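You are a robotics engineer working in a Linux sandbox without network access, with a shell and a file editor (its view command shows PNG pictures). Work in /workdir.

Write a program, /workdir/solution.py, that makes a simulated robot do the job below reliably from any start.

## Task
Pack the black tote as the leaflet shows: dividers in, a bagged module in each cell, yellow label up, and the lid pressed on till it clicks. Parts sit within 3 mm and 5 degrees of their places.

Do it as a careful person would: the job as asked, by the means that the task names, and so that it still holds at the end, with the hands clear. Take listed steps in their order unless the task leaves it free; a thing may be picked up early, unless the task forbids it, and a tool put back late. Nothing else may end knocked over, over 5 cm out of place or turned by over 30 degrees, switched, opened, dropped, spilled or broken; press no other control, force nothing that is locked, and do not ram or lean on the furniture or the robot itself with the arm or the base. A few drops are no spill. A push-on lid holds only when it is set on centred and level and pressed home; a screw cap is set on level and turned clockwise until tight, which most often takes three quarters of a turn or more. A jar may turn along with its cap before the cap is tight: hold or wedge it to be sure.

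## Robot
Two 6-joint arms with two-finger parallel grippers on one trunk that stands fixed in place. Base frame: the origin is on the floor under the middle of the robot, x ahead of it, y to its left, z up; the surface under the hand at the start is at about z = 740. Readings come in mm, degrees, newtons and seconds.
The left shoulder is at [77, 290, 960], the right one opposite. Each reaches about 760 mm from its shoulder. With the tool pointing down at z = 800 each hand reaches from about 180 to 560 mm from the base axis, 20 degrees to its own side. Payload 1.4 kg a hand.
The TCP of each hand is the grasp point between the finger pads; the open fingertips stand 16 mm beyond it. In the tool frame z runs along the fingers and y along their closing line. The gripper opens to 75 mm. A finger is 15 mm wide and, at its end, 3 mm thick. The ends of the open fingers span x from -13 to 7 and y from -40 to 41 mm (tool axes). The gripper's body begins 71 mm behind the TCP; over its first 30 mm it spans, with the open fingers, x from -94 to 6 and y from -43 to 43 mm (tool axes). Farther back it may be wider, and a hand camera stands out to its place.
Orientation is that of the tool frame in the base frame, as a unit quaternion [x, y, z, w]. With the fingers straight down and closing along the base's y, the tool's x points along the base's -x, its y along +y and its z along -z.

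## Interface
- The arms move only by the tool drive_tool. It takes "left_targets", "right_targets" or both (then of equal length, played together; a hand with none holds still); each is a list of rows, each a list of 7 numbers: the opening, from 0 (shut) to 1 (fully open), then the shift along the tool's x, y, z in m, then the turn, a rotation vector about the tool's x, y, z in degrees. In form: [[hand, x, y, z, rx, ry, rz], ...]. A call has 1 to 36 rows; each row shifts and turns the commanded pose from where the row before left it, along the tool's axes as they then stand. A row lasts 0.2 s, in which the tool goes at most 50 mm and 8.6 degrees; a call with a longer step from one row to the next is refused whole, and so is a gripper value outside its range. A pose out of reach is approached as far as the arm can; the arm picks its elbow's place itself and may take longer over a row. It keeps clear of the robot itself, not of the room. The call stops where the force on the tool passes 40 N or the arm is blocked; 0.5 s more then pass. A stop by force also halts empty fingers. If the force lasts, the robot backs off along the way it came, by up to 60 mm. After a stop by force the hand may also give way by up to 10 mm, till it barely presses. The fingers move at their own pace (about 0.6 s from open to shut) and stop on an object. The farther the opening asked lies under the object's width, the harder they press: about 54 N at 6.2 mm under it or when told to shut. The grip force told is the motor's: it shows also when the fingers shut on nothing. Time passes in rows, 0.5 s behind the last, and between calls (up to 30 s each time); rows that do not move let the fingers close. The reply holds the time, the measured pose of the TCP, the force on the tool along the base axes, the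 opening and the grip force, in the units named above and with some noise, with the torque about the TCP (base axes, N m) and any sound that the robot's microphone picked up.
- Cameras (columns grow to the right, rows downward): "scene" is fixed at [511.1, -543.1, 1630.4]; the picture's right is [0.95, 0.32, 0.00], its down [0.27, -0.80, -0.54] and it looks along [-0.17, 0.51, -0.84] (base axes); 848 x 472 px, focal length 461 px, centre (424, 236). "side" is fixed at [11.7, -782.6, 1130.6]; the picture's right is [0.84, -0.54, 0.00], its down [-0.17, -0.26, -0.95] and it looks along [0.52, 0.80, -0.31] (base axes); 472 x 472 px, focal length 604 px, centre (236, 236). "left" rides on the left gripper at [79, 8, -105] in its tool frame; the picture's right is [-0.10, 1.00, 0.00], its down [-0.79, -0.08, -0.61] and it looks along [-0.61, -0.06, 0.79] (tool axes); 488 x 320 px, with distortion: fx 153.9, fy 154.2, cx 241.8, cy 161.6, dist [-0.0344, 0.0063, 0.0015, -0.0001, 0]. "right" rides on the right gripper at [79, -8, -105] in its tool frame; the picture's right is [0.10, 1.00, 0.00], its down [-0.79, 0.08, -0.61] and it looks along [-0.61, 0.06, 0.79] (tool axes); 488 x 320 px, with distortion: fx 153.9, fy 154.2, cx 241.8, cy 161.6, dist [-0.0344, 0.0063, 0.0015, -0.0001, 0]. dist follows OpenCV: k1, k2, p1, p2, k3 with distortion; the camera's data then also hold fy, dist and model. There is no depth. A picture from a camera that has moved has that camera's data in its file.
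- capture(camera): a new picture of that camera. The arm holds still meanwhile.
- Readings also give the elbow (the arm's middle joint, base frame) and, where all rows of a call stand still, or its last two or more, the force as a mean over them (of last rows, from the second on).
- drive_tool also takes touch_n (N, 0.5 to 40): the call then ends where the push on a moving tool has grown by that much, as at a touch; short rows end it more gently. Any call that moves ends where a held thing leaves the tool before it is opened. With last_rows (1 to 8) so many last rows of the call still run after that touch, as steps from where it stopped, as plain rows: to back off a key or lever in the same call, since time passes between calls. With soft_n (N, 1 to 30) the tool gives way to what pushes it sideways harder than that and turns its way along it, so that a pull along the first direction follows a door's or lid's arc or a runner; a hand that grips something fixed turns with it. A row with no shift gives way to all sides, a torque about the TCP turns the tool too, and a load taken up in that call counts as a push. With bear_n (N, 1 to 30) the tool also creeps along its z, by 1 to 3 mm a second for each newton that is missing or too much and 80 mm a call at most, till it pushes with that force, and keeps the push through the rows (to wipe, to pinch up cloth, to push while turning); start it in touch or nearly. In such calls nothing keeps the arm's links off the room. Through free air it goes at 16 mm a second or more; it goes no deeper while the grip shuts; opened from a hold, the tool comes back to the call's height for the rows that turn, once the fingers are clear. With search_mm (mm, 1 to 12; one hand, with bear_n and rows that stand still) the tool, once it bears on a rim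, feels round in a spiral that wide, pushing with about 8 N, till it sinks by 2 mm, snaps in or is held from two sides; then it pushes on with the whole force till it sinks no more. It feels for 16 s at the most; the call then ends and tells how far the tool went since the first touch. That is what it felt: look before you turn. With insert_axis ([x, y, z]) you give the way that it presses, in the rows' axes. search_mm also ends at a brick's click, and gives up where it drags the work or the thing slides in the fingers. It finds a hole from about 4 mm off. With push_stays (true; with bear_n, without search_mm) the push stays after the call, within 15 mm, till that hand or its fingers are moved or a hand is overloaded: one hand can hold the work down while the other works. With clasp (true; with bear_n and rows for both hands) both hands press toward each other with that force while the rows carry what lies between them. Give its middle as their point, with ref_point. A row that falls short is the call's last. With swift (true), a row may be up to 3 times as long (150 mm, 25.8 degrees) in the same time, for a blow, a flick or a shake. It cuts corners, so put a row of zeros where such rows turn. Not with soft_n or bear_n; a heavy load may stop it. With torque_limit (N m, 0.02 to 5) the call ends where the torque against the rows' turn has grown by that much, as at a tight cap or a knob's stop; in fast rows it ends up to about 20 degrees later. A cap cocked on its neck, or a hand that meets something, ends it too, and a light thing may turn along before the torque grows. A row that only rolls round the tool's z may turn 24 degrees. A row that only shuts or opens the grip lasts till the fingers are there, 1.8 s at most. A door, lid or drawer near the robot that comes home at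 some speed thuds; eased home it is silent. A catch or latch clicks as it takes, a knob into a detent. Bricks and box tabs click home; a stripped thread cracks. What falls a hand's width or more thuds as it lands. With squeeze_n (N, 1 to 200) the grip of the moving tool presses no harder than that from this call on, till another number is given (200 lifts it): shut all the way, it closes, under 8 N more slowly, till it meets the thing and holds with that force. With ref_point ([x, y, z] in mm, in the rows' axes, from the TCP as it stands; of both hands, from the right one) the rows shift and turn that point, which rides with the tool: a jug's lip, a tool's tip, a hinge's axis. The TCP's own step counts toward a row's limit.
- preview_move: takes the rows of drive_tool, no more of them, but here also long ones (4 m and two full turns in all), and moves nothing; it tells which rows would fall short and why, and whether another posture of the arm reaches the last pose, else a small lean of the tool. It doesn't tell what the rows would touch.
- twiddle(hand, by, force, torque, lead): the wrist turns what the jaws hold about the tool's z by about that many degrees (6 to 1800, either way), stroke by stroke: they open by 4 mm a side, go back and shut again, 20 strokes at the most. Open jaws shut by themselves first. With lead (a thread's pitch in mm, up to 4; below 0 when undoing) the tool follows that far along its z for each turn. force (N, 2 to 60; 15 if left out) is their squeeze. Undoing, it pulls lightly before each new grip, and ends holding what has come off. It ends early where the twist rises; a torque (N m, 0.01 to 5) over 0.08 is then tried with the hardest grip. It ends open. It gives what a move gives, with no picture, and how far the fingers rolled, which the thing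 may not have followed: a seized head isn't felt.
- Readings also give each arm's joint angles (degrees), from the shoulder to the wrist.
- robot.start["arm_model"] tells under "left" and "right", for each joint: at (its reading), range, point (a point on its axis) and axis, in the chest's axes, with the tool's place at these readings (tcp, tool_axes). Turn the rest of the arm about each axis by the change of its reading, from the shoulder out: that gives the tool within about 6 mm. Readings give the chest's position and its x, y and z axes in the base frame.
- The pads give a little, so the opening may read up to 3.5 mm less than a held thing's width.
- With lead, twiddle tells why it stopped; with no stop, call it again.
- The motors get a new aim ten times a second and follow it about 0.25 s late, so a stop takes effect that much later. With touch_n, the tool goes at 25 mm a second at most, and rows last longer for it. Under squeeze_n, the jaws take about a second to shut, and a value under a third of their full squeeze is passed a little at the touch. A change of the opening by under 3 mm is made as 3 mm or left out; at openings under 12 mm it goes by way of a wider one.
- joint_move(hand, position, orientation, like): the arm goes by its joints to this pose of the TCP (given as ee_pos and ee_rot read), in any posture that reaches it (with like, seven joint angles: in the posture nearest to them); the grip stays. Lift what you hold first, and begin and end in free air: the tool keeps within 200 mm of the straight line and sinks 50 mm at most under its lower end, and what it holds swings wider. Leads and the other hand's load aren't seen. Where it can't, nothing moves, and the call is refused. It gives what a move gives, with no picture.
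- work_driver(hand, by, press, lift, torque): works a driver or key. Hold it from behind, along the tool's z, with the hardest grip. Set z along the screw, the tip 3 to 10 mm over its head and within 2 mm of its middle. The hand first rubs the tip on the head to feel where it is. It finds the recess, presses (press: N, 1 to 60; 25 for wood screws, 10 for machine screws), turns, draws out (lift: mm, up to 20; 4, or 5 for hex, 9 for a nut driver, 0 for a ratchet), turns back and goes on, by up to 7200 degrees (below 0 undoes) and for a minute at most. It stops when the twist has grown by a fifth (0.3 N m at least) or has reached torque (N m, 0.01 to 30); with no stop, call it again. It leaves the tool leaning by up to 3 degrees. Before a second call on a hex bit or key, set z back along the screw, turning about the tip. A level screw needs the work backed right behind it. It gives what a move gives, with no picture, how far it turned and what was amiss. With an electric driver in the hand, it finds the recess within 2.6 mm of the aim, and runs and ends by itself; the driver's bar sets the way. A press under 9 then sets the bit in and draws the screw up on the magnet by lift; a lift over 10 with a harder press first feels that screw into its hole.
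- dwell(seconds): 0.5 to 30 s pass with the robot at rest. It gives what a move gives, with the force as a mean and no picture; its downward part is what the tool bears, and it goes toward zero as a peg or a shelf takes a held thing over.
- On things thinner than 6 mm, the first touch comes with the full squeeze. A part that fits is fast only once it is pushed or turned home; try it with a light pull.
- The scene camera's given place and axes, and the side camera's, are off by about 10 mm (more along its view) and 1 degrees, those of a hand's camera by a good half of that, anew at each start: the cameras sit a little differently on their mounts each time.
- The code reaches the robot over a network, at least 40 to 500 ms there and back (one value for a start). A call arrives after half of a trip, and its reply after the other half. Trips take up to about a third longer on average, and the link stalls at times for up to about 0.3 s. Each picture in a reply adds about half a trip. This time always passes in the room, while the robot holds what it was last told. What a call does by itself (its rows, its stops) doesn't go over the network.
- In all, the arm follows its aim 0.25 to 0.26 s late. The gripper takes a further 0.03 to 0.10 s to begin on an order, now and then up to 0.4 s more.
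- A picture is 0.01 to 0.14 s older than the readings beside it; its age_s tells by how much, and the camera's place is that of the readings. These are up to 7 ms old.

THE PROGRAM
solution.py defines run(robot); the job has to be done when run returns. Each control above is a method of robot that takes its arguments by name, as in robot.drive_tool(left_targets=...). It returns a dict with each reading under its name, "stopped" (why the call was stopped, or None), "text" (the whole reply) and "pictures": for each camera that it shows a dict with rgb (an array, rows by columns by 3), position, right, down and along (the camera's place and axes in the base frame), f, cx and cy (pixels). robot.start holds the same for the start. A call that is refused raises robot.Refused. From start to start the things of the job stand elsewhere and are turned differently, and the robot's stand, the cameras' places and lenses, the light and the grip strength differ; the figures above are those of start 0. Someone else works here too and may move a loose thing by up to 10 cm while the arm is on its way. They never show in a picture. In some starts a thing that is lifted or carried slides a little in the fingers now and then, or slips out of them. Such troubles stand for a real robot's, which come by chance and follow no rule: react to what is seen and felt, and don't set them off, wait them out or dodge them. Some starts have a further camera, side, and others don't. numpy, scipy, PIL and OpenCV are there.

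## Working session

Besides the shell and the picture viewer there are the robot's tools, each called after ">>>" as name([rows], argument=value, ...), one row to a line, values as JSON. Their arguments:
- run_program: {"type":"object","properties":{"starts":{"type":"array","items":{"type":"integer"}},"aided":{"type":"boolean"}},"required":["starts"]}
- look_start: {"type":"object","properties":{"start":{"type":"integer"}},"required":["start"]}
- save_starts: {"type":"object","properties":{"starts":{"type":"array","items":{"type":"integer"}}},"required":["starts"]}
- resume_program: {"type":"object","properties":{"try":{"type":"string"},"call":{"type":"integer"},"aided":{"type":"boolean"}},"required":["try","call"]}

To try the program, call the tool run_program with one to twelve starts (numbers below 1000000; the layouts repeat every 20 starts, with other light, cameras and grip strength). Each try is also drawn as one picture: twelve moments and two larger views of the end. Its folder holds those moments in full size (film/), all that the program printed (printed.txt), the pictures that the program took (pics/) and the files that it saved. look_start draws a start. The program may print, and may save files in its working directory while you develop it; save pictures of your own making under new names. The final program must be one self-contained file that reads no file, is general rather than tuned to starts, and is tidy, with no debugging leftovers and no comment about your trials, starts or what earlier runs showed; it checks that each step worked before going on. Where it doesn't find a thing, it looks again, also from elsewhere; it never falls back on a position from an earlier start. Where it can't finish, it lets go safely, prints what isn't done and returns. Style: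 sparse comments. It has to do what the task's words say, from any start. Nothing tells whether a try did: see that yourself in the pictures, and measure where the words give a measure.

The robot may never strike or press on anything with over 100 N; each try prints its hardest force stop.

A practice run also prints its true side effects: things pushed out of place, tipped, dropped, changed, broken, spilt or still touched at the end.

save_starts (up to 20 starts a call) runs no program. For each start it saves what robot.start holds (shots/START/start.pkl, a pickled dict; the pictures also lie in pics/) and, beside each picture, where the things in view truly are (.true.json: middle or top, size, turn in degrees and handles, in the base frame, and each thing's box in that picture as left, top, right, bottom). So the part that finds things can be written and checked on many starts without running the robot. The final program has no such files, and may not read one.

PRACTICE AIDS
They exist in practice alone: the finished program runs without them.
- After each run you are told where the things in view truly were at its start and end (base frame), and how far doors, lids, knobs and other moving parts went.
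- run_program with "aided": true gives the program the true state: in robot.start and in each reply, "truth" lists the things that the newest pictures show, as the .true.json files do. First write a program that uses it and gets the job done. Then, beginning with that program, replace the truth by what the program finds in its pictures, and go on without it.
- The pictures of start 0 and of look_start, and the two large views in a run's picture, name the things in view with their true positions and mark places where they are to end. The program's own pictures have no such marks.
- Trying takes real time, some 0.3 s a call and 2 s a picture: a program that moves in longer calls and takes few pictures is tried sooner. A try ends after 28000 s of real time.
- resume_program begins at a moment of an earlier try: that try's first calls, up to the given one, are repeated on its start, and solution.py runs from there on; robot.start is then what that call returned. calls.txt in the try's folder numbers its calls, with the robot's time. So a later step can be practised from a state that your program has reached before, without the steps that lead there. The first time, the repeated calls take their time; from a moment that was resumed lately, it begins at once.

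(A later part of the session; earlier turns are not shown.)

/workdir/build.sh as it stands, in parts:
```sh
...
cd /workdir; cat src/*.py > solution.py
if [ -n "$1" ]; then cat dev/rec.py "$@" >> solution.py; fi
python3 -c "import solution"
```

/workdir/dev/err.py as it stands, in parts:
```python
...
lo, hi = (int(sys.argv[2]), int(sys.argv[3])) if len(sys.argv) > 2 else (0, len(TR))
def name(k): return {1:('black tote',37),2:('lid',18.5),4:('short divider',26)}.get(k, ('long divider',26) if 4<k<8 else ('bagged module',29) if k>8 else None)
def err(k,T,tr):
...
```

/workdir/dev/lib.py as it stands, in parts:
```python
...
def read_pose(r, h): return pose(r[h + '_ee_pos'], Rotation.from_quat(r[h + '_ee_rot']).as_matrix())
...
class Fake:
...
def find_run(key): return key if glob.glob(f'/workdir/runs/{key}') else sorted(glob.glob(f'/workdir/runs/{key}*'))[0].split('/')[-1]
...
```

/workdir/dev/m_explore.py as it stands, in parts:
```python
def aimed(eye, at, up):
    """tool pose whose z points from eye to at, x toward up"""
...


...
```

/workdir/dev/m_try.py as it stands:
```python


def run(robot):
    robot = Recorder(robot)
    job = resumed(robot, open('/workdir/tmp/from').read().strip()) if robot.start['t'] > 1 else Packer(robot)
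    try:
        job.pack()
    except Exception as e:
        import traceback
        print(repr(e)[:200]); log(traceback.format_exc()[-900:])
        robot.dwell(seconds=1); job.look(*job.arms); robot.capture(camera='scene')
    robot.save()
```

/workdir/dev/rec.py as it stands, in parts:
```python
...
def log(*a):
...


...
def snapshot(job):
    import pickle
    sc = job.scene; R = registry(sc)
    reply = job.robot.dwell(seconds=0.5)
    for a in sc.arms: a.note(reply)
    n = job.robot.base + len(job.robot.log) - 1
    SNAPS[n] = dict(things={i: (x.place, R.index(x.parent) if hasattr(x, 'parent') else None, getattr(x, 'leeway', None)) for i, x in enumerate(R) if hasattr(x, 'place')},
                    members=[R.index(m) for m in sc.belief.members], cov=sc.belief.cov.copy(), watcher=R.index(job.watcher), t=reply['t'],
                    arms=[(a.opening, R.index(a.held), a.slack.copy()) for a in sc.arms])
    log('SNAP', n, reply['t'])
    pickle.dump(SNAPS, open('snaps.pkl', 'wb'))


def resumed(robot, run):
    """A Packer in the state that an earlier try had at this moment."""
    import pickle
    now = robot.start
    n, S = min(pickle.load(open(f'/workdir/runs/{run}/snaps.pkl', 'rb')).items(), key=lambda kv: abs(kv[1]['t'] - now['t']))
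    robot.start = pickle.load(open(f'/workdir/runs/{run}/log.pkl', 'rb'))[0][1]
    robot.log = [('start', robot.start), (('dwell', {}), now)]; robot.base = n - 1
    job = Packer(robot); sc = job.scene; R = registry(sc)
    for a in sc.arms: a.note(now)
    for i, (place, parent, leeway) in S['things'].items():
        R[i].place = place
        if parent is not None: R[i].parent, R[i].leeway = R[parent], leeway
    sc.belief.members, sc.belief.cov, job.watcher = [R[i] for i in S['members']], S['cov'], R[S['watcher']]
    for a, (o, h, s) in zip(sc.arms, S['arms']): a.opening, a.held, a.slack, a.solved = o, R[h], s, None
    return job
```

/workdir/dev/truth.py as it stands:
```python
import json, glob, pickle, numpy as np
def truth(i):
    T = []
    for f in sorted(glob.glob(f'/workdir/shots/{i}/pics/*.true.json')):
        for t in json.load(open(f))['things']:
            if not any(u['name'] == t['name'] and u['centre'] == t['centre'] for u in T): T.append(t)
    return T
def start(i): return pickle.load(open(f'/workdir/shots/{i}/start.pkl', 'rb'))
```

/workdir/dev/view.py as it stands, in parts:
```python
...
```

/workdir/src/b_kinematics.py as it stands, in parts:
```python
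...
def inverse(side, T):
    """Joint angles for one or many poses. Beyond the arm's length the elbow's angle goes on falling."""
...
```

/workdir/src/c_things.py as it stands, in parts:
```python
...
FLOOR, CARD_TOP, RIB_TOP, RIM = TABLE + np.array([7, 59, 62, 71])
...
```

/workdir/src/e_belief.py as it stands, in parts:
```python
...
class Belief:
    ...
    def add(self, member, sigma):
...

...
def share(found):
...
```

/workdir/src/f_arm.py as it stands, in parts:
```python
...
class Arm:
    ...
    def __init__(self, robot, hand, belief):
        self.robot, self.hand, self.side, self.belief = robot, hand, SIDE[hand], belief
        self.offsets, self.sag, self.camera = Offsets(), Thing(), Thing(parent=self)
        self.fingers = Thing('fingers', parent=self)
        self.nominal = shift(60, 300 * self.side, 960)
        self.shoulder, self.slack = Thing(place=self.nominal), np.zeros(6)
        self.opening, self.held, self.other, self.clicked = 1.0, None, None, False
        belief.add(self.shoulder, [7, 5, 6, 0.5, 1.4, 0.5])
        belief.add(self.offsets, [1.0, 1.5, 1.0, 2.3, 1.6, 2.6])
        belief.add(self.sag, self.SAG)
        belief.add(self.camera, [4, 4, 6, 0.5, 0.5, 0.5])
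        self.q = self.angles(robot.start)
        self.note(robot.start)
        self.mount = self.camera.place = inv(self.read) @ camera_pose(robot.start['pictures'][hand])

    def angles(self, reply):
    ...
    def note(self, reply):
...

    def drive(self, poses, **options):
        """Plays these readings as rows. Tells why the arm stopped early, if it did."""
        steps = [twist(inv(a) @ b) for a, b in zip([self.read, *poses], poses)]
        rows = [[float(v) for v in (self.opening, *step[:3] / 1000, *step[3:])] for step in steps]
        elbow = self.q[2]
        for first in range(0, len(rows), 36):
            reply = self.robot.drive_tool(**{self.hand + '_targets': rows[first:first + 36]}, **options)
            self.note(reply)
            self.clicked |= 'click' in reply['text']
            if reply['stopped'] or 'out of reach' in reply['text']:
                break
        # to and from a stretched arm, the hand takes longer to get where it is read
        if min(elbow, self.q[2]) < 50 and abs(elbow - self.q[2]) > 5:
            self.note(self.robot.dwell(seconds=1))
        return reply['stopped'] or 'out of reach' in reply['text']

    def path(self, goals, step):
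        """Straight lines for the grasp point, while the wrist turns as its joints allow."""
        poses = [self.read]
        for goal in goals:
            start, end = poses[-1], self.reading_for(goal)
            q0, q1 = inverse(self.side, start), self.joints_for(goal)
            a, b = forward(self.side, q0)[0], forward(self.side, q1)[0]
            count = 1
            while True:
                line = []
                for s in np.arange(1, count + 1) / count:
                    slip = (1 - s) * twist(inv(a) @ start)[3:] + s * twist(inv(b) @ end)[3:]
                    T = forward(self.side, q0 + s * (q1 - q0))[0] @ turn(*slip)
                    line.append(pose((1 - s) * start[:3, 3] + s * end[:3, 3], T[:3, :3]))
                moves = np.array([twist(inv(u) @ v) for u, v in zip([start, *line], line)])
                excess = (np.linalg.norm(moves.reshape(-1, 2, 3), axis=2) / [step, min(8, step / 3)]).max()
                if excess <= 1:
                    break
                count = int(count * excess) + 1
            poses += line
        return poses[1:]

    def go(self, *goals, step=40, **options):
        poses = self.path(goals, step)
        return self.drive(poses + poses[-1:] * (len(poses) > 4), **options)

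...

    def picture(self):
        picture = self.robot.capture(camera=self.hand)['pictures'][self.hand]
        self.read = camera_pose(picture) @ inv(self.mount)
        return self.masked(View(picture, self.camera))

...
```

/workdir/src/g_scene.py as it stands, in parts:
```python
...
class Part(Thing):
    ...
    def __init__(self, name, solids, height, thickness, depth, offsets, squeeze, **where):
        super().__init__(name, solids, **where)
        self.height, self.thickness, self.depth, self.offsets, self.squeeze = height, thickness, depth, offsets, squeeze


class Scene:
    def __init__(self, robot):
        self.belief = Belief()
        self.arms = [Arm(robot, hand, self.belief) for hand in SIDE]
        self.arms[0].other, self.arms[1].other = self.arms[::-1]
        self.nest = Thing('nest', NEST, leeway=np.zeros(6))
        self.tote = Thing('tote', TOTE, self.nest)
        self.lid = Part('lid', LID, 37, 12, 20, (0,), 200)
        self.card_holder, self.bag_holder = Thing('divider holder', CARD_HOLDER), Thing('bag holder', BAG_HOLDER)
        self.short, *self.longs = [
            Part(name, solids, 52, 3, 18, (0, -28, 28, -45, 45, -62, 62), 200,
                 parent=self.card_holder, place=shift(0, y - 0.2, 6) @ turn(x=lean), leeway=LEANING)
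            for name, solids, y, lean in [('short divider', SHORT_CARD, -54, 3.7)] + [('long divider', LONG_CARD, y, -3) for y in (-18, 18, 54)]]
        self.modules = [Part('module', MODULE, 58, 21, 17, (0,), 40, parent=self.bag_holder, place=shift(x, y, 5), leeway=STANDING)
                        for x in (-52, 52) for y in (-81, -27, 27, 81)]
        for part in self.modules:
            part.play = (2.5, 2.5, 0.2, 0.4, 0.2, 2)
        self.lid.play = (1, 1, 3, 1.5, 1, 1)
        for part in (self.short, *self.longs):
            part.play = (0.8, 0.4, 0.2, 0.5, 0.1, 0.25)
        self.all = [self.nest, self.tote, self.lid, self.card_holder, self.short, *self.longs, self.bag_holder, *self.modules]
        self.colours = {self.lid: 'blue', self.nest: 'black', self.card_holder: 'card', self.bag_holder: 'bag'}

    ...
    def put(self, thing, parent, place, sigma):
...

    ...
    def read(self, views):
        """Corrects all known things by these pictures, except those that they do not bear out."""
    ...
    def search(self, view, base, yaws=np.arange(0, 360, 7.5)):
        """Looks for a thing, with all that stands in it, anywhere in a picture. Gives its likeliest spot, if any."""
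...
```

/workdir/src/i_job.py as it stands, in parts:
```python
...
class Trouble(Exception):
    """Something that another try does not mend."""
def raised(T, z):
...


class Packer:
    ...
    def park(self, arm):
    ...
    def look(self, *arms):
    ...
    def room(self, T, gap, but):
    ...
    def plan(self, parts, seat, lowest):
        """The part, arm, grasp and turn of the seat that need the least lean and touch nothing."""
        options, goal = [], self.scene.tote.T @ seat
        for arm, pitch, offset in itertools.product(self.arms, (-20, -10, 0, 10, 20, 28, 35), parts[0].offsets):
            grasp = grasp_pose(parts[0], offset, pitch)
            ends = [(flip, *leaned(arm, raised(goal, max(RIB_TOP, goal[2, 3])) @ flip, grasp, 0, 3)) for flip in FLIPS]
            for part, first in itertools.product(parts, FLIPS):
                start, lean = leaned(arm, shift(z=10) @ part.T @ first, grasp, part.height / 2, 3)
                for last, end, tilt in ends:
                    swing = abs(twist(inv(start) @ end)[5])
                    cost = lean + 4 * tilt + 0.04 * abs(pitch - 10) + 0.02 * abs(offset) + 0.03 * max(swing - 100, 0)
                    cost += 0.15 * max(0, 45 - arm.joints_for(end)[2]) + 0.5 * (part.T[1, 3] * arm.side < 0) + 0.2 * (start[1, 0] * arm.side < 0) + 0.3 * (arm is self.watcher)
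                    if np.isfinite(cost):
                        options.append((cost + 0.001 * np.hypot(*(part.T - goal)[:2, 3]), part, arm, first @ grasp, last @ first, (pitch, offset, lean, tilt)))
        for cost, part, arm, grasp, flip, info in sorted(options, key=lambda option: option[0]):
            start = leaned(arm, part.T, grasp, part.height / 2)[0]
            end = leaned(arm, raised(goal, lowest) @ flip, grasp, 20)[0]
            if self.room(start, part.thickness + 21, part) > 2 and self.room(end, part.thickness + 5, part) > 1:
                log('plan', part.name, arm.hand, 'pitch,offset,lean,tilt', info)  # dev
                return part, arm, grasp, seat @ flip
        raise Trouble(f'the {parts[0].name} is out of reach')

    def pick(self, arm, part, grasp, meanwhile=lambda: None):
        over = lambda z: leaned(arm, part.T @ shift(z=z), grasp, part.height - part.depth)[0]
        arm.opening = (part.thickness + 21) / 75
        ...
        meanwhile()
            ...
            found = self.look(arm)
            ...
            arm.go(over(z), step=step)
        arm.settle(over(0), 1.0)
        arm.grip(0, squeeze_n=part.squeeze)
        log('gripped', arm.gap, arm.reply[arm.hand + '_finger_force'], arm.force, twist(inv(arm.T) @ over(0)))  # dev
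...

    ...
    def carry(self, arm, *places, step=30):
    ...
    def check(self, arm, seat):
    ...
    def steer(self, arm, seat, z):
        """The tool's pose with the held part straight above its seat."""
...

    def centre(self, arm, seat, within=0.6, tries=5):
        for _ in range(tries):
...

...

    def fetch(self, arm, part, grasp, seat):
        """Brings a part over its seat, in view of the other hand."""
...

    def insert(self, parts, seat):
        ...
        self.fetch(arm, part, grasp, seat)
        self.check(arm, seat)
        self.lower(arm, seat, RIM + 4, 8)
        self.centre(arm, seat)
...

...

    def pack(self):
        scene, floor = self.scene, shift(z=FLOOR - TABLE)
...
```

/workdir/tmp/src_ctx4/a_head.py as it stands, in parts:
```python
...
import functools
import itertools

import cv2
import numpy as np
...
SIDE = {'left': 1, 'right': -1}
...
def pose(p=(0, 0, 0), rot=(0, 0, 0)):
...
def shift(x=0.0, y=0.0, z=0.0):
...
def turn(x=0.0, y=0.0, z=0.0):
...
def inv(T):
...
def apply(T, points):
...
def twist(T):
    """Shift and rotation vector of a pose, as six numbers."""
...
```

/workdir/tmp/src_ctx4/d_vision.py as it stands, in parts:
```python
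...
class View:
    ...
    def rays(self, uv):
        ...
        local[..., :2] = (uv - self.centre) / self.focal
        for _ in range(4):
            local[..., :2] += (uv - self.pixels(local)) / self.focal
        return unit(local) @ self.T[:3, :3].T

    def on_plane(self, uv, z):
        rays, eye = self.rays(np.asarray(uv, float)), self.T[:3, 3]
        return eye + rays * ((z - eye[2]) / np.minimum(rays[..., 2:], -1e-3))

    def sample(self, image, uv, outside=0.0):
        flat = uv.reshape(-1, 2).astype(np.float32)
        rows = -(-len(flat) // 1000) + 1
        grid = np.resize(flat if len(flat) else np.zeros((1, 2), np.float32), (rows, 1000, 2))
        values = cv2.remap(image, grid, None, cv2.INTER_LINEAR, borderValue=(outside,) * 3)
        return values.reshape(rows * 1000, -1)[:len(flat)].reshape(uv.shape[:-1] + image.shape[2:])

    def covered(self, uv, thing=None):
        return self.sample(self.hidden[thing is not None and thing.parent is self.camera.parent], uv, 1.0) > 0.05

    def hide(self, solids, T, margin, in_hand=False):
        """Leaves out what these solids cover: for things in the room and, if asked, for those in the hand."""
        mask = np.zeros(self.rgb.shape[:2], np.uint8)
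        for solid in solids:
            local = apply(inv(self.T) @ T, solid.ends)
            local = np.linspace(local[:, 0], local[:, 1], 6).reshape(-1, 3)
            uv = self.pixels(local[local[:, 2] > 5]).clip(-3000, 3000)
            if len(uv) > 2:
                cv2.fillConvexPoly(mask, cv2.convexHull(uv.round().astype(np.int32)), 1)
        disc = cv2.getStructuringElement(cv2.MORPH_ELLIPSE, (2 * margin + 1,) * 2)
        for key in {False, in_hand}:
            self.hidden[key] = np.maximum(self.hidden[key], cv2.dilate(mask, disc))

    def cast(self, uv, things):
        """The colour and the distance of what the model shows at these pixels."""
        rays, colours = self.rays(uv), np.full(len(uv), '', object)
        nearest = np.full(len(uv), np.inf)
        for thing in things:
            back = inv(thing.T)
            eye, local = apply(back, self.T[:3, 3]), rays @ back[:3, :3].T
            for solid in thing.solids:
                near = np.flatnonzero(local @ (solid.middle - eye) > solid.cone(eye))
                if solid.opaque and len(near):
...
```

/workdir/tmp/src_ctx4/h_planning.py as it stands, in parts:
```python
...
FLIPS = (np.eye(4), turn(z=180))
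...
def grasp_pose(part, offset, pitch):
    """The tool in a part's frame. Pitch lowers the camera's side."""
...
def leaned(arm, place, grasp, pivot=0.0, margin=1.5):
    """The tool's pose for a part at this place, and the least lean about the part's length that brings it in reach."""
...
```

```bash
cd /workdir && cat > dev/lag.py <<'E'
import sys; sys.path.insert(0,'/workdir/dev')
from lib import *
def lags(run, h):
    F=Fake(find_run(run)); C=read_pose(F.start,h); out=[]
    for n,(k,r) in enumerate(F.L):
        if n==0 or 'left_ee_pos' not in r: continue
        rows=k[1].get(h+'_targets'); C0=C
        if rows is None and k[0]!='dwell': continue
        for row in rows or []: C=C@pose(np.array(row[1:4])*1000,row[4:])
        T=read_pose(r,h)
        if 'commanded pose is now' in r['text'] or 'out of reach' in r['text']: C=T
        out.append(dict(n=n,rows=len(rows or []),d=(C-C0)[:3,3],e=(T-C)[:3,3],lag=inverse(SIDE[h],T)-inverse(SIDE[h],C),dq=inverse(SIDE[h],C)-inverse(SIDE[h],C0),T=T,C=C,F=np.array(r[h+'_force'])))
    return out
if __name__=='__main__':
    for o in lags(sys.argv[1],'right')[int(sys.argv[2]):int(sys.argv[3])]:
        print('%2d'%o['rows'],'d%4.0f%4.0f%4.0f'%tuple(o['d']),' e %5.1f%5.1f%5.1f'%tuple(o['e']),' lag'+'%6.2f'*6%tuple(o['lag']))
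E
python3 dev/lag.py 014 1 90
```

```text
 1 d   0   0 -30  e   1.3 -1.4  2.5  lag -0.16 -0.08 -0.42  0.38  0.25  0.16
 1 d   0   0   0  e   1.2 -1.4  2.6  lag -0.15 -0.11 -0.40  0.39  0.25  0.17
 1 d  -0  -0  30  e   0.8 -2.3 -2.5  lag -0.19 -0.05  0.66 -0.49  0.29  0.18
 1 d   0   0   0  e   0.4 -1.7 -2.6  lag -0.10 -0.07  0.70 -0.52  0.29  0.11
 1 d   0   0 -30  e   1.4 -0.8  3.2  lag -0.12 -0.25 -0.28  0.17  0.22  0.23
 1 d   0   0   0  e   1.3 -0.8  3.2  lag -0.10 -0.13 -0.49  0.39  0.24  0.15
 1 d  -0  -0  30  e   0.0 -2.2 -3.5  lag -0.15  0.06  0.68 -0.37  0.21  0.04
 1 d   0   0   0  e  -0.1 -2.1 -2.5  lag -0.13  0.07  0.44 -0.14  0.21  0.06
 1 d   0   0 -30  e   1.0 -0.9  2.5  lag -0.09 -0.21 -0.20  0.17  0.24  0.16
 1 d   0   0   0  e   1.1 -1.0  2.6  lag -0.10 -0.08 -0.45  0.42  0.25  0.06
 1 d  -0  -0  30  e   0.3 -1.8 -3.2  lag -0.14  0.06  0.61 -0.42  0.19  0.07
 1 d   0   0   0  e   0.4 -1.9 -2.9  lag -0.15  0.08  0.52 -0.34  0.19  0.05
 3 d   0   0 -30  e   1.3 -1.6  2.9  lag -0.18 -0.25 -0.21  0.25  0.23  0.07
 1 d   0   0   0  e   0.6 -0.4  2.7  lag -0.00 -0.10 -0.43  0.40  0.26  0.15
 3 d  -0  -0  30  e   0.2 -1.2 -2.3  lag -0.03 -0.03  0.57 -0.44  0.30  0.18
 1 d   0   0   0  e   0.1 -1.1 -2.5  lag -0.02 -0.04  0.63 -0.50  0.31  0.19
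 3 d   0   0 -30  e   0.3 -0.3  2.5  lag  0.03 -0.16 -0.29  0.31  0.27  0.18
 1 d   0   0   0  e   0.3 -0.7  1.6  lag -0.01 -0.21 -0.00  0.08  0.26  0.14
 3 d  -0  -0  30  e   0.1 -1.4 -2.9  lag -0.08  0.07  0.53 -0.35  0.19  0.04
 1 d   0   0   0  e   0.1 -1.4 -3.0  lag -0.08  0.07  0.55 -0.38  0.19  0.04
 3 d   0   0 -30  e   1.2 -0.4  3.0  lag -0.05 -0.10 -0.49  0.36  0.24  0.12
 1 d   0   0   0  e   0.8 -0.8  2.1  lag -0.07 -0.25 -0.04  0.05  0.23  0.10
 3 d  -0  -0  30  e  -0.5 -1.1 -3.5  lag -0.01 -0.03  0.84 -0.58  0.21  0.20
 1 d   0   0   0  e  -0.2 -1.4 -3.4  lag -0.06 -0.00  0.77 -0.53  0.21  0.14
10 d   0   0 -30  e   1.3 -1.1  2.1  lag -0.13 -0.17 -0.16  0.12  0.22  0.04
 1 d   0   0   0  e   1.1 -1.0  2.2  lag -0.11 -0.21 -0.13  0.11  0.23  0.06
10 d  -0  -0  30  e   0.0 -0.9 -2.7  lag  0.02  0.11  0.42 -0.31  0.32  0.06
 1 d   0   0   0  e   0.0 -0.8 -2.7  lag  0.03  0.13  0.39 -0.30  0.32  0.07
10 d   0   0 -30  e   0.6 -0.7  1.9  lag -0.03 -0.14 -0.19  0.20  0.26  0.12
 1 d   0   0   0  e   0.6 -0.8  1.9  lag -0.04 -0.15 -0.16  0.19  0.25  0.11
10 d  -0  -0  30  e   0.4 -1.0 -1.4  lag -0.03 -0.09  0.47 -0.38  0.28  0.03
 1 d   0   0   0  e   0.4 -1.0 -1.3  lag -0.03 -0.09  0.45 -0.36  0.28  0.03
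10 d   0   0 -30  e   0.3 -0.7  2.4  lag -0.02 -0.36  0.09  0.04  0.23 -0.01
 1 d   0   0   0  e   0.3 -0.7  2.3  lag -0.02 -0.36  0.11  0.02  0.23 -0.01
10 d  -0  -0  30  e   0.1 -1.1 -1.7  lag -0.05 -0.01  0.40 -0.25  0.18 -0.00
 1 d   0   0   0  e   0.1 -1.0 -1.5  lag -0.04  0.01  0.31 -0.19  0.18  0.01
30 d   0   0 -30  e  -0.1 -1.7  0.9  lag -0.08 -0.31  0.33 -0.02  0.27  0.07
 1 d   0   0   0  e   0.0 -1.5  0.2  lag -0.07 -0.38  0.61 -0.35  0.25  0.08
30 d  -0  -0  30  e   0.3 -0.3 -0.3  lag -0.00 -0.11  0.27 -0.25  0.14 -0.00
 1 d   0   0   0  e   0.4 -0.5 -0.3  lag -0.03 -0.12  0.28 -0.25  0.13 -0.03
30 d   0   0 -30  e  -0.4 -1.3 -0.5  lag -0.05 -0.13  0.33 -0.06  0.18  0.01
 1 d   0   0   0  e  -0.3 -1.4 -0.4  lag -0.06 -0.12  0.30 -0.03  0.18 -0.01
30 d  -0  -0  30  e  -0.1 -0.6 -0.9  lag  0.00 -0.13  0.42 -0.28  0.15 -0.01
 1 d   0   0   0  e   0.9 -0.4 -0.0  lag -0.06 -0.12  0.21 -0.30  0.11 -0.05
30 d   0   0 -30  e   0.4 -0.7  0.7  lag -0.06 -0.29  0.34 -0.26  0.11 -0.05
 1 d   0   0   0  e   0.4 -0.8  0.5  lag -0.07 -0.16  0.17 -0.09  0.13 -0.07
30 d  -0  -0  30  e  -0.3 -0.2 -1.8  lag  0.06  0.03  0.36 -0.27  0.18  0.04
 1 d   0   0   0  e   0.1 -0.7 -1.7  lag -0.02 -0.10  0.57 -0.44  0.15 -0.03
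 1 d   0   0  -4  e   1.0 -0.1  1.5  lag  0.00 -0.05 -0.24  0.06  0.23  0.01
 1 d   0   0  -4  e   0.7 -0.1  1.5  lag  0.03  0.01 -0.34  0.22  0.25  0.02
 1 d   0   0  -4  e  -0.0 -0.9  0.1  lag -0.03 -0.13  0.20 -0.05  0.15 -0.04
 1 d   0   0  -4  e   0.3 -0.2  1.1  lag  0.02  0.05 -0.34  0.30  0.16  0.01
 1 d   0   0  -4  e   0.2 -0.4  1.0  lag  0.00 -0.02 -0.20  0.23  0.15 -0.01
 1 d   0   0  -4  e   0.4 -0.2  1.6  lag  0.04 -0.12 -0.15  0.14  0.26  0.04
 1 d   0   0  -4  e   0.2  0.3  2.0  lag  0.05 -0.19 -0.11  0.08  0.13  0.07
 1 d   0   0  -4  e   0.0 -0.3  2.8  lag  0.01 -0.34 -0.03  0.16  0.12  0.03
 1 d   0   0  -4  e   0.5  0.4  3.5  lag  0.04 -0.28 -0.30  0.24  0.11  0.07
 1 d   0   0  -4  e   1.1  0.3  3.4  lag -0.01 -0.17 -0.46  0.31  0.10  0.01
 1 d  -0  -0   4  e   0.1 -0.3 -0.4  lag  0.05 -0.15  0.36 -0.34  0.26  0.05
 1 d  -0  -0   4  e   0.5  0.0 -0.8  lag  0.05 -0.14  0.43 -0.54  0.24  0.06
 1 d  -0  -0   4  e   0.2 -0.1 -2.2  lag  0.03  0.22  0.11 -0.21  0.18  0.01
 1 d  -0  -0   4  e  -0.2 -0.5 -3.1  lag -0.01  0.21  0.33 -0.28  0.07 -0.04
 1 d  -0  -0   4  e   0.1 -0.4 -3.6  lag -0.02  0.30  0.28 -0.32  0.07 -0.05
 1 d  -0  -0   4  e  -0.0 -0.6 -3.8  lag  0.02  0.23  0.46 -0.45  0.20  0.06
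 1 d  -0  -0   4  e  -0.3 -0.6 -3.7  lag  0.04  0.14  0.59 -0.49  0.21  0.08
 1 d  -0  -0   4  e  -0.0 -0.6 -3.7  lag -0.04  0.07  0.71 -0.63  0.07  0.02
 1 d  -0  -0   4  e   0.0 -0.5 -3.1  lag -0.03  0.07  0.57 -0.49  0.05 -0.05
 1 d  -0  -0   4  e   0.1 -0.5 -2.0  lag  0.01  0.08  0.31 -0.26  0.17 -0.02
 6 d   0   0  -4  e   0.0 -0.6  0.2  lag  0.00  0.06 -0.16  0.23  0.17 -0.03
 6 d   0   0  -4  e   0.2 -0.9 -0.1  lag -0.04  0.07 -0.10  0.17  0.18  0.01
 6 d   0   0  -4  e   0.7 -0.9  1.0  lag -0.07  0.21 -0.59  0.52  0.17 -0.02
 6 d   0   0  -4  e   0.2 -1.3  1.0  lag -0.08  0.00 -0.23  0.38  0.17 -0.02
 6 d   0   0  -4  e  -0.1 -1.5  1.1  lag -0.12 -0.09 -0.10  0.36  0.06 -0.06
 6 d   0   0  -4  e  -0.1 -2.0  0.7  lag -0.17 -0.17  0.14  0.22  0.05 -0.11
 6 d   0   0  -4  e   0.1 -1.6  1.3  lag -0.11 -0.08 -0.16  0.39  0.17 -0.06
 6 d   0   0  -4  e   0.0 -1.8  2.2  lag -0.12 -0.30  0.01  0.33  0.13 -0.14
 6 d   0   0  -4  e  -0.2 -2.0  2.5  lag -0.13 -0.38  0.09  0.32  0.15  0.02
 6 d   0   0  -4  e  -0.4 -2.5  3.6  lag -0.13 -0.57  0.16  0.43  0.26 -0.07
 6 d  -0  -0   4  e  -0.2 -2.1  1.2  lag -0.14 -0.38  0.38  0.05  0.13 -0.15
 6 d  -0  -0   4  e  -0.3 -2.0 -0.2  lag -0.11 -0.22  0.41 -0.04  0.15 -0.14
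 6 d  -0  -0   4  e  -0.4 -2.2 -0.6  lag -0.17 -0.11  0.32  0.09  0.05 -0.21
 6 d  -0  -0   4  e   0.2 -2.1 -1.5  lag -0.19  0.03  0.27  0.00  0.05 -0.23
 6 d  -0  -0   4  e  -0.0 -1.9 -1.7  lag -0.12 -0.15  0.63 -0.33  0.15 -0.15
 6 d  -0  -0   4  e  -0.1 -1.3 -1.9  lag -0.09  0.09  0.26 -0.07  0.06 -0.12
 6 d  -0  -0   4  e  -0.1 -1.8 -2.5  lag -0.10 -0.02  0.59 -0.31  0.17 -0.14
 6 d  -0  -0   4  e  -0.0 -0.9 -2.0  lag -0.02 -0.01  0.46 -0.30  0.17 -0.14
 6 d  -0  -0   4  e   0.7 -0.4 -1.8  lag -0.03  0.11  0.22 -0.29  0.15 -0.13
 6 d  -0  -0   4  e   0.4 -0.6 -1.1  lag -0.03  0.01  0.24 -0.21  0.15 -0.12
 1 d   1   0   0  e  -0.3 -0.2  0.4  lag  0.04 -0.40  0.61 -0.44  0.12  0.06
```

```bash
cd /workdir && python3 dev/lag.py 014 90 190 | awk 'NR<=19 || (NR>39 && NR<=59) || NR>79' | cut -c1-80; python3 - <<'E'
import sys; sys.path.insert(0,'/workdir/dev')
from lag import *
for run,h in (('013_start11','right'),('013_start0','right'),('013_start0','left'),('013_start1','right')):
    O=lags(run,h); print(run,h)
    S=[o for o in O if np.linalg.norm(o['d'])<15 and o['rows']]
    for k in range(0,len(S),max(1,len(S)//8)): print('   ',S[k]['n'],np.mean([o['e'] for o in S[k:k+10]],0),np.std([o['e'] for o in S[k:k+10]],0))
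E
```

```text
 1 d   1   0   0  e  -0.3  0.2  1.6  lag  0.07 -0.47  0.46 -0.34  0.11  0.10
 1 d   1   0   0  e   0.0  0.2  1.8  lag  0.10 -0.26  0.05 -0.05  0.25  0.11
 1 d   1   0   0  e  -0.6  1.2  1.8  lag  0.20 -0.21 -0.03 -0.01  0.15  0.13
 1 d   1   0   0  e  -1.0  1.2  2.4  lag  0.27 -0.50  0.36 -0.24  0.24  0.13
 1 d  -1  -0  -0  e   1.3  0.5  1.2  lag -0.00  0.18 -0.58  0.19  0.12 -0.07
 1 d  -1  -0  -0  e   0.9 -0.2 -1.8  lag -0.02  0.50 -0.48  0.22  0.19 -0.06
 1 d  -1  -0  -0  e   0.8 -0.7 -2.2  lag -0.09  0.57 -0.50  0.33  0.08 -0.14
 1 d  -1  -0  -0  e   0.3 -0.7 -2.3  lag -0.02  0.24  0.09 -0.07  0.19 -0.14
 1 d  -1  -0  -0  e   0.8 -1.4 -1.9  lag -0.16  0.44 -0.35  0.32  0.07 -0.21
 1 d  -1  -0  -0  e   0.3 -1.4 -2.1  lag -0.12  0.31 -0.07  0.17  0.07 -0.17
 1 d  -1  -0  -0  e   0.7 -1.2 -2.2  lag -0.14  0.30 -0.02  0.02  0.05 -0.17
 1 d  -1  -0  -0  e   1.0 -1.8 -1.9  lag -0.22  0.41 -0.29  0.32  0.06 -0.35
 1 d  -1  -0  -0  e   0.5 -1.4 -2.2  lag -0.15  0.20  0.14 -0.05  0.05 -0.19
 1 d  -1  -0  -0  e   0.3 -1.2 -1.7  lag -0.12  0.19  0.05  0.05  0.06 -0.15
 1 d   1   0   0  e  -0.9 -1.5 -2.0  lag -0.06 -0.15  0.70 -0.27  0.08 -0.01
 1 d   1   0   0  e  -0.9 -0.6  0.2  lag  0.01 -0.44  0.70 -0.35  0.03  0.01
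 1 d   1   0   0  e  -0.3  0.0  1.9  lag  0.06 -0.47  0.39 -0.26  0.11  0.09
 1 d   1   0   0  e  -0.1 -0.4  1.8  lag -0.00 -0.49  0.44 -0.30  0.12  0.19
 1 d   1   0   0  e  -0.8  0.6  1.7  lag  0.11 -0.32  0.18 -0.10  0.04  0.30
 6 d   1   0   0  e   0.2 -1.1  1.6  lag -0.09 -0.56  0.63 -0.36  0.07 -0.22
 6 d   1   0   0  e   0.2 -0.0  2.0  lag  0.02 -0.37  0.20 -0.15  0.09 -0.11
 6 d   1   0   0  e  -0.9 -0.8  1.4  lag  0.01 -0.82  1.12 -0.64  0.10  0.04
 6 d   1   0   0  e  -1.5 -0.6  1.1  lag  0.12 -0.84  1.23 -0.65  0.25  0.13
 6 d   1   0   0  e  -1.5 -0.1  1.7  lag  0.17 -0.89  1.19 -0.69  0.24  0.19
 6 d  -1  -0  -0  e  -0.1 -0.0  1.5  lag  0.08 -0.33  0.26 -0.18  0.24  0.09
 6 d  -1  -0  -0  e  -0.5 -0.7 -0.2  lag  0.02 -0.10  0.21  0.01  0.17 -0.00
 6 d  -1  -0  -0  e  -0.6 -0.6 -2.1  lag  0.02  0.19  0.13  0.07  0.09 -0.19
 6 d  -1  -0  -0  e   0.1 -1.1 -2.1  lag -0.08  0.30 -0.05  0.17  0.07 -0.29
 6 d  -1  -0  -0  e   1.1 -0.8 -1.9  lag -0.12  0.63 -0.68  0.45  0.07 -0.17
 6 d  -1  -0  -0  e   1.6 -1.3 -2.2  lag -0.21  0.67 -0.67  0.42  0.06 -0.26
 6 d  -1  -0  -0  e   2.0 -1.8 -2.4  lag -0.29  0.68 -0.64  0.40  0.05 -0.34
 6 d  -1  -0  -0  e   2.6 -0.9 -2.4  lag -0.25  0.97 -1.14  0.60  0.05 -0.30
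 6 d  -1  -0  -0  e   1.8 -1.1 -2.3  lag -0.22  0.58 -0.48  0.21  0.04 -0.25
 6 d  -1  -0  -0  e   2.4 -0.2 -2.6  lag -0.16  1.03 -1.19  0.58  0.07 -0.29
 6 d   1   0   0  e   1.1 -0.4 -2.5  lag -0.09  0.68 -0.61  0.33  0.09 -0.06
 6 d   1   0   0  e   0.1 -0.9 -2.0  lag -0.07  0.19  0.11 -0.03  0.08 -0.03
 6 d   1   0   0  e   0.0 -0.3 -0.6  lag -0.02 -0.16  0.41 -0.33  0.02 -0.01
 6 d   1   0   0  e  -0.4  0.3  1.4  lag  0.06 -0.28  0.17 -0.10  0.02  0.08
 6 d   1   0   0  e  -0.3  0.5  1.0  lag  0.07 -0.22  0.17 -0.17  0.03  0.25
 1 d   0   0   0  e   0.6 -1.7  1.5  lag -0.17 -0.40  0.35 -0.13  0.09 -0.16
 1 d   0   0   0  e   0.6 -1.6  1.5  lag -0.16 -0.38  0.32 -0.12  0.09 -0.15
 1 d   0   0   0  e   0.6 -1.6  1.5  lag -0.16 -0.38  0.32 -0.12  0.09 -0.15
 1 d   0   0   0  e   0.6 -1.6  1.5  lag -0.16 -0.38  0.32 -0.12  0.09 -0.15
 1 d   0   0   0  e   0.6 -1.5  1.5  lag -0.15 -0.36  0.29 -0.11  0.10 -0.14
 1 d   0   0   0  e   0.6 -1.5  1.5  lag -0.15 -0.36  0.29 -0.11  0.10 -0.14
 1 d   0   0   0  e   0.6 -1.5  1.5  lag -0.15 -0.36  0.29 -0.11  0.10 -0.14
 1 d   0   0   0  e   0.7 -1.5  1.5  lag -0.16 -0.33  0.24 -0.09  0.09 -0.15
 1 d   0   0   0  e   0.7 -1.5  1.5  lag -0.16 -0.33  0.24 -0.09  0.09 -0.15
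 1 d   0   0   0  e   0.7 -1.4  1.5  lag -0.15 -0.32  0.21 -0.08  0.10 -0.14
 0 d   0   0   0  e   0.7 -1.4  1.5  lag -0.16 -0.47  0.48 -0.31  0.08 -0.13
 0 d   0   0   0  e   0.7 -1.4  1.5  lag -0.15 -0.48  0.50 -0.30  0.06 -0.29
 0 d   0   0   0  e   0.7 -1.3  1.5  lag -0.14 -0.46  0.47 -0.29  0.07 -0.28
 0 d   0   0   0  e   0.7 -1.3  1.5  lag -0.14 -0.46  0.47 -0.29  0.07 -0.28
 0 d   0   0   0  e   0.7 -1.2  1.5  lag -0.13 -0.44  0.44 -0.28  0.07 -0.27
 0 d   0   0   0  e   0.7 -1.2  1.5  lag -0.13 -0.44  0.44 -0.28  0.07 -0.27
013_start11 right
    208 [-0.8  -0.07 -1.5 ] [1.28 1.38 2.13]
    218 [-1.3  -0.93 -2.7 ] [1.04 0.58 2.06]
    223 [-1.04 -0.55 -0.94] [0.91 0.32 2.63]
    230 [-0.38 -0.34  1.24] [1.07 0.41 2.62]
    237 [-0.17 -0.22  0.87] [0.87 0.3  2.58]
    252 [-0.18 -0.99 -0.57] [0.58 0.9  1.56]
    262 [-0.09 -0.27  3.06] [0.51 1.92 6.42]
    269 [ 0.62  3.01 15.26] [ 1.24  2.9  11.38]
    274 [ 1.96  6.22 27.98] [0.86 0.92 4.68]
013_start0 right
    206 [-0.08 -0.11 -2.05] [0.79 0.75 1.68]
    258 [-0.76  1.06 -1.92] [0.75 0.64 1.55]
    305 [-0.56  0.91 -2.72] [0.65 0.84 2.08]
    352 [-1.05  1.33 -1.74] [0.55 0.47 2.52]
    400 [ 0.16 -1.18 -2.98] [1.36 1.87 2.49]
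    449 [ 0.79  0.69 -0.02] [0.71 0.67 1.12]
    510 [-0.08  0.98 -2.19] [1.12 0.6  1.86]
    558 [-1.21 -0.89 -5.89] [1.05 1.59 2.04]
013_start0 left
    25 [-0.52 -0.39 -0.6 ] [1.36 0.4  2.41]
    44 [-0.06  0.37  2.58] [0.82 0.23 1.25]
    74 [-0.94  0.53 -1.53] [0.8  0.89 2.26]
    88 [-0.14  1.47  1.  ] [0.51 0.18 2.34]
    119 [-0.22  1.31  1.3 ] [0.8  0.93 1.22]
    133 [-0.86  0.75  2.79] [0.34 0.93 0.62]
    158 [-1.08  2.48 -0.96] [1.   0.73 2.71]
    177 [-0.65  0.77  1.83] [0.74 1.04 2.62]
    191 [-2.51  0.49  3.16] [0.95 0.6  0.05]
013_start1 right
    29 [-0.74  0.69 -0.02] [0.96 0.81 2.85]
    49 [0.8  0.23 2.47] [0.39 0.2  0.45]
    76 [-0.2   0.4   0.53] [0.81 1.07 1.56]
    96 [ 1.24 -0.74  1.97] [0.65 0.61 1.1 ]
    109 [ 0.48 -0.81  0.31] [0.91 0.88 2.07]
    221 [-0.82  0.6   0.26] [0.58 0.45 2.16]
    244 [ 0.08 -0.72 -0.21] [0.39 0.86 1.36]
    261 [-0.65 -0.32 -0.22] [0.46 0.78 1.47]
```

```bash
cd /workdir
cat > dev/needs.py <<'E'
import sys; sys.path.insert(0,'/workdir/dev')
from lib import *
def scene(s):
    class R: start=start(s)
    job=Packer(R); sc=job.scene; tr=truth(s); g=lambda n:[x for x in tr if n in x['name']]
    at=lambda x:shift(*x['centre'][:2],740)@turn(z=x['yaw'])
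    sc.put(sc.nest,None,at(g('black tote')[0])@turn(z=180),np.ones(6))
    if g('divider holder'):
        T=at(g('divider holder')[0])
        if g('short') and apply(inv(T),g('short')[0]['centre'])[1]>0: T=T@turn(z=180)
    else:
        L=g('long divider'); T=at(g('short')[0]); 
        if apply(inv(T),L[0]['centre'])[1]<0: T=T@turn(z=180)
        T=T@shift(y=54)
    sc.put(sc.card_holder,None,T,np.ones(6))
    M=g('bagged'); c=g('bag holder')[0]['centre'] if g('bag holder') else np.mean([m['centre'] for m in M],0)
    sc.put(sc.bag_holder,None,shift(*c[:2],740)@turn(z=M[0]['yaw']),np.ones(6))
    sc.put(sc.lid,None,at(g('lid')[0]) if g('lid') else shift(*(sc.nest.T[:2,3]-[180,0]),740)@turn(z=90),np.ones(6))
    for t in sc.all:
        if t not in sc.known: sc.belief.add(t,np.ones(6))
    return job
if __name__=='__main__':
  for s in range(20):
    job=scene(s); sc=job.scene; floor=shift(z=7)
    def best(part,T,lowest,arm,pivot):
        o=[]
        for pitch,off,flip in itertools.product((-20,0,20,35,45,55),part.offsets,FLIPS):
            E,l=leaned(arm,shift(z=lowest-T[2,3])@T@flip,grasp_pose(part,off,pitch),pivot,3)
            o.append((l+0.01*abs(pitch),l,pitch,off,E))
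        for _,l,p,off,E in sorted(o,key=lambda x:x[0]):
            if l<90 and job.room(E,part.thickness+6,part)>1: return l
        return 99
    f=lambda part,T,z,pv:'%2.0f/%-2.0f'%tuple(best(part,T,z,a,pv) for a in sc.arms)
    print('%2d'%s,sc.nest.T[:2,3].astype(int),'pick',*[f(p,p.T,750,26) for p in [sc.short,sc.longs[2]]],'far mod',f(sc.modules[0],max(sc.modules,key=lambda m:np.hypot(m.T[0,3]-60,m.T[1,3]+300)).T,750,29),
      '| seat S',f(sc.short,sc.tote.T@floor@turn(z=90),750,20),'L',*[f(sc.longs[0],sc.tote.T@floor@shift(y=y),750,20) for y in (-31,0,31)],
      'M',*[f(sc.modules[0],sc.tote.T@floor@shift(x,y),775,20) for x,y in ((44,-46),(44,-15),(-44,-46))],'lid',f(sc.lid,sc.tote.T,802,0))
E
python3 dev/needs.py
```

```text
 0 [480 -20] pick  0/0   0/0  far mod 99/0  | seat S  0/0  L  0/0   0/0   0/0  M  0/0   0/0   0/0  lid  0/0 
 1 [ 430 -120] pick  0/0   0/0  far mod 99/0  | seat S  0/0  L  0/0   0/0   0/0  M  0/0   0/0   0/0  lid  0/0 
 2 [480  30] pick  0/0   0/21 far mod 99/0  | seat S  0/0  L  0/0   0/0   0/0  M  0/0   0/0   0/0  lid  0/0 
 3 [430 -70] pick  0/0   0/0  far mod 99/0  | seat S  0/0  L  0/0   0/0   0/0  M  0/0   0/0   0/0  lid  0/0 
 4 [480 -20] pick  0/0   0/0  far mod 99/0  | seat S  0/0  L  0/0   0/0   0/0  M  0/0   0/0   0/0  lid  0/0 Traceback (most recent call last):
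  File "/workdir/dev/needs.py", line 24, in <module>
    job=scene(s); sc=job.scene; floor=shift(z=7)
  File "/workdir/dev/needs.py", line 7, in scene
    sc.put(sc.nest,None,at(g('black tote')[0])@turn(z=180),np.ones(6))
                           ~~~~~~~~~~~~~~~^^^
IndexError: list index out of range
```

```bash
cd /workdir && python3 - <<'E'
s=open('dev/needs.py').read()
s=s.replace("at(g('black tote')[0])@turn(z=180)","shift(*TOTES[s%20],740)@turn(z=90)").replace("def scene(s):","TOTES=[(480,-20),(430,-120),(480,30),(430,-70),(480,-20),(480,-120),(530,30),(430,-20),(530,30),(530,30),(480,30),(430,-20),(430,80),(480,30),(530,-120),(480,-20),(430,80),(580,-70),(480,-20),(480,80)]\ndef scene(s):")
open('dev/needs.py','w').write(s)
E
python3 dev/needs.py 2>&1 | tail -16
```

```text
 4 [480 -20] pick  0/0   0/0  far mod 99/0  | seat S  0/0  L  0/0   0/0   0/0  M  0/0   0/0   0/0  lid  0/0 
 5 [ 480 -120] pick  0/0   0/0  far mod 99/0  | seat S  0/0  L  0/0   0/0   0/0  M  0/0   0/0  12/0  lid  0/0 
 6 [530  30] pick  0/11  0/99 far mod 99/4  | seat S  0/0  L  0/0   0/0   0/0  M  0/10  0/2   4/0  lid  0/0 
 7 [430 -20] pick  0/0   0/20 far mod 99/0  | seat S  0/0  L  0/0   0/0   0/0  M  0/0   0/0   0/0  lid  0/0 
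 8 [530  30] pick  0/0   0/0  far mod 99/2  | seat S  0/0  L  0/0   0/0   0/0  M  0/10  0/2   4/2  lid  0/0 
 9 [530  30] pick  0/0   0/0  far mod 99/0  | seat S  0/0  L  0/0   0/0   0/0  M  0/10  0/2   4/0  lid  0/0 
10 [480  30] pick  0/30  0/99 far mod 99/0  | seat S  0/0  L  0/0   0/0   0/0  M  0/0   0/0   0/0  lid  0/0 
11 [430 -20] pick  0/0   0/36 far mod 99/0  | seat S  0/0  L  0/0   0/0   0/0  M  0/0   0/0   0/0  lid  0/0 
12 [430  80] pick  0/26  0/99 far mod 99/0  | seat S  0/0  L  0/0   0/0   0/0  M  0/0   0/0   0/0  lid  0/0 
13 [480  30] pick  0/0   0/99 far mod 99/0  | seat S  0/0  L  0/0   0/0   0/0  M  0/0   0/0   0/0  lid  0/0 
14 [ 530 -120] pick  0/0   0/12 far mod 99/0  | seat S  0/0  L  9/0   2/0   0/0  M  5/0   0/0  24/0  lid  0/0 
15 [480 -20] pick  0/0   0/0  far mod 99/0  | seat S  0/0  L  0/0   0/0   0/0  M  0/0   0/0   0/0  lid  0/0 
16 [430  80] pick  0/16  0/99 far mod 99/0  | seat S  0/0  L  0/0   0/0   0/0  M  0/0   0/0   0/0  lid  0/0 
17 [580 -70] pick  0/0   0/99 far mod 99/99 | seat S  0/0  L  8/4   2/0   0/0  M 13/13  5/6  33/8  lid  5/0 
18 [480 -20] pick  0/0   0/0  far mod 99/0  | seat S  0/0  L  0/0   0/0   0/0  M  0/0   0/0   0/0  lid  0/0 
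19 [480  80] pick  0/0   0/0  far mod 99/0  | seat S  0/0  L  0/0   0/0   0/0  M  0/5   0/0   0/0  lid  0/0 
```

```bash
cd /workdir && python3 - <<'E'
def sub(f, a, b):
    s = open(f).read(); assert s.count(a) == 1, (f, a, s.count(a)); open(f, 'w').write(s.replace(a, b))
def cut(f, a, b, new):
    s = open(f).read(); i = s.index(a); j = s.index(b, i) if b else len(s); open(f, 'w').write(s[:i] + new + s[j:])
f = 'src/f_arm.py'
cut(f, "    def drive(self", "    def path(self", '''    def drive(self, poses, gain=(0.4, 0.4, 0.2), **options):
        """Plays these readings as rows. Tells why the arm stopped early, if it did.

        Friction leaves the arm a little off its aim; the gain is the share of that which the next move makes up for.
        """
        steps = [twist(inv(a) @ b) for a, b in zip([self.aimed, *poses], poses)]
        rows = [[float(v) for v in (self.opening, *step[:3] / 1000, *step[3:])] for step in steps]
        elbow = self.q[2]
        for first in range(0, len(rows), 36):
            reply = self.robot.drive_tool(**{self.hand + '_targets': rows[first:first + 36]}, **options)
            self.note(reply)
            self.clicked |= bool(re.search('heard:.*(snap|click)', reply['text']))
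            stop = reply['stopped'] or 'out of reach' in reply['text']
            if stop:
                break
        # to and from a stretched arm, the hand takes longer to get where it is read
        if min(elbow, self.q[2]) < 50 and abs(elbow - self.q[2]) > 5:
            self.note(self.robot.dwell(seconds=1))
        end = self.read if stop else poses[-1]
        self.aimed = shift(*gain * (self.read - end)[:3, 3]) @ end @ turn(*gain[0] * twist(inv(end) @ self.read)[3:])
        return stop

    @property
    def behind(self):
        """How far the hand is kept above its aim."""
        return self.read[2, 3] - self.aimed[2, 3]

''')
sub(f, "        poses = [self.read]\n", "        poses = [self.aimed]\n")
sub(f, "        self.note(robot.start)\n", "        self.note(robot.start)\n        self.aimed = self.read\n")
cut(f, "    def go(self", "    def picture(self", '''    def go(self, *goals, step=40, rest=0, **options):
        poses = self.path(goals, step)
        return self.drive(poses + poses[-1:] * max(rest, len(poses) > 4), **options)

    def settle(self, goal, within=0.7, tries=5):
        """Takes out what friction has left of the way to a pose."""
        for _ in range(tries):
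            miss = twist(inv(self.T) @ goal)
            if np.linalg.norm(miss * [1, 1, 0.6, 1.5, 1.5, 1.5]) < within or self.go(goal, step=20, gain=(0.6, 0.6, 0.6)):
                break

    def grip(self, gap, **options):
        self.opening = gap / 75
        self.drive([self.aimed] * 2, gain=(0, 0, 0), **options)

''')
sub('src/a_head.py', "import itertools\n", "import itertools\nimport re\n")
f = 'src/i_job.py'
sub(f, "        arm.settle(over(0), 1.0)\n", "        arm.settle(over(0), 1.3)\n")
cut(f, "    def centre(self", "    def fetch(self", '''    def centre(self, arm, seat, within=0.8, tries=5, z=None):
        """Brings the held part straight above its seat, and to this height if one is given."""
        part, gain = arm.held, (0.6, 0.6, 0 if z is None else 0.5)
        for _ in range(tries):
            miss = twist(inv(part.T) @ self.steer(arm, seat, z or part.T[2, 3]) @ part.place)
            log('  cen', miss)  # dev
            if np.linalg.norm(miss * [1, 1, 0.4, 0.3, 0.3, part.length / 115]) < within:
                return True
            arm.go(self.steer(arm, seat, z or part.T[2, 3] - arm.behind), rest=2, gain=gain)
        return False

    def lower(self, arm, seat, z, stride=6):
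        """Lowers the held part step by step, steering it. Tells whether it got there."""
        part = arm.held
        while part.T[2, 3] > z + 1.5:
            aim = part.T[2, 3] - arm.behind - np.clip(part.T[2, 3] - z, 2, stride)
            stop = arm.go(self.steer(arm, seat, aim), step=stride / 2 + 1, gain=(0.35, 0.35, 0))
            log('  low', twist(inv(self.scene.tote.T @ seat) @ part.T), arm.force, arm.behind)  # dev
            if stop or arm.behind > 16:
                arm.go(arm.T, gain=(0, 0, 0))
                return False
        return True

''')
cut(f, "        self.check(arm, seat)\n        self.lower(arm, seat, RIM + 4, 8)", "    def pack(self", '''        for _ in range(4):
            self.check(arm, seat)
            self.lower(arm, seat, RIM + 4, 8)
            self.centre(arm, seat)
            self.check(arm, seat)
            self.centre(arm, seat)
            if self.lower(arm, seat, CARD_TOP - 12):
                break
            log('BLOCKED')  # dev
            self.carry(arm, raised(part.T, RIM + 8))
        else:
            raise Trouble('blocked')
        self.check(arm, seat)
        gap = part.thickness + (4 if part in scene.modules else 8)
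        end = next(z for z in np.arange(FLOOR, RIM) if self.room(self.steer(arm, seat, z - 3), gap + 3, part) > 0.5)
        down = self.lower(arm, seat, end + 1)
        if part in scene.modules:
            self.centre(arm, seat, 0.8, 8, end + 1)
        log('release', down, end, twist(inv(scene.tote.T @ seat) @ part.T), arm.force, self.room(arm.T, gap, part))  # dev
        arm.grip(gap)
        log('opened', arm.gap, twist(inv(scene.tote.T @ seat) @ part.T))  # dev
        if arm.gap < gap - 1.2:
            arm.grip(gap - 3.1)
        grasp, arm.held = inv(part.place), None
        held = part.T
        scene.seat(part, seat)
        arm.go(leaned(arm, shift(z=25) @ held, grasp, part.height)[0], step=12)
        arm.opening = 0.6 if self.room(arm.T, 45, None) > 3 else arm.opening
        arm.go(leaned(arm, raised(held, max(RIM - 15, held[2, 3] + 28)), grasp, part.height)[0], step=20)
        found = self.look(arm, self.watcher)
        log('PLACED', part.name, tuple(found[part]), twist(inv(seat) @ part.place))  # dev
        if share(found[scene.tote]) < 0.4:
            raise Trouble('tote')

    def close(self):
        scene, lid = self.scene, self.scene.lid
        for arm in self.arms:
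            self.park(arm)
        part, arm, grasp, seat = self.plan([lid], shift(z=62), RIM - 9)
        self.fetch(arm, lid, grasp, seat)
        self.check(arm, seat)
        self.lower(arm, seat, RIM + 5, 6)
        self.centre(arm, seat, 0.6)
        self.check(arm, seat)
        self.centre(arm, seat, 0.6)
        self.lower(arm, seat, RIM - 12, 4)
        self.check(arm, seat)
        arm.clicked, rest = False, arm.T
        for depth in range(12, 100, 6):
            stop = arm.go(shift(z=-depth) @ rest, step=6, gain=(0, 0, 0))
            log('press', stop, twist(inv(scene.tote.T @ seat) @ lid.T), arm.force)  # dev
            if stop or arm.force[2] > 32 or arm.clicked:
                break
        arm.go(shift(z=-3) @ rest, step=10)
        arm.grip(30)
        arm.held = None
        scene.seat(lid, seat)
        arm.go(shift(z=40) @ rest, raised(rest, 960), step=20)
        found = self.look(arm, self.watcher)
        log('LID', arm.clicked, tuple(found[lid]), twist(inv(seat) @ lid.place))  # dev
        for arm in self.arms:
            self.park(arm)

''')
sub(f, "(-20, -10, 0, 10, 20, 28, 35), parts", "(-20, -10, 0, 10, 20, 28, 35, 43, 50), parts")
sub(f, "cost = lean + 4 * tilt", "cost = (lean if part in self.scene.modules else 6 * lean) + 4 * tilt")
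sub('src/g_scene.py', "        self.height, self.thickness", "        self.length = np.ptp(solids[0].points[:, 0])\n        self.height, self.thickness")
sub('dev/rec.py', "a.slack.copy()) for a in sc.arms])", "a.slack.copy(), a.aimed) for a in sc.arms])")
sub('dev/rec.py', "for a, (o, h, s) in zip(sc.arms, S['arms']): a.opening, a.held, a.slack, a.solved = o, R[h], s, None", "for a, (o, h, s, aimed) in zip(sc.arms, S['arms']): a.opening, a.held, a.slack, a.solved, a.aimed = o, R[h], s, None, aimed")
E
./build.sh dev/m_try.py
```

```text
(no output)
```

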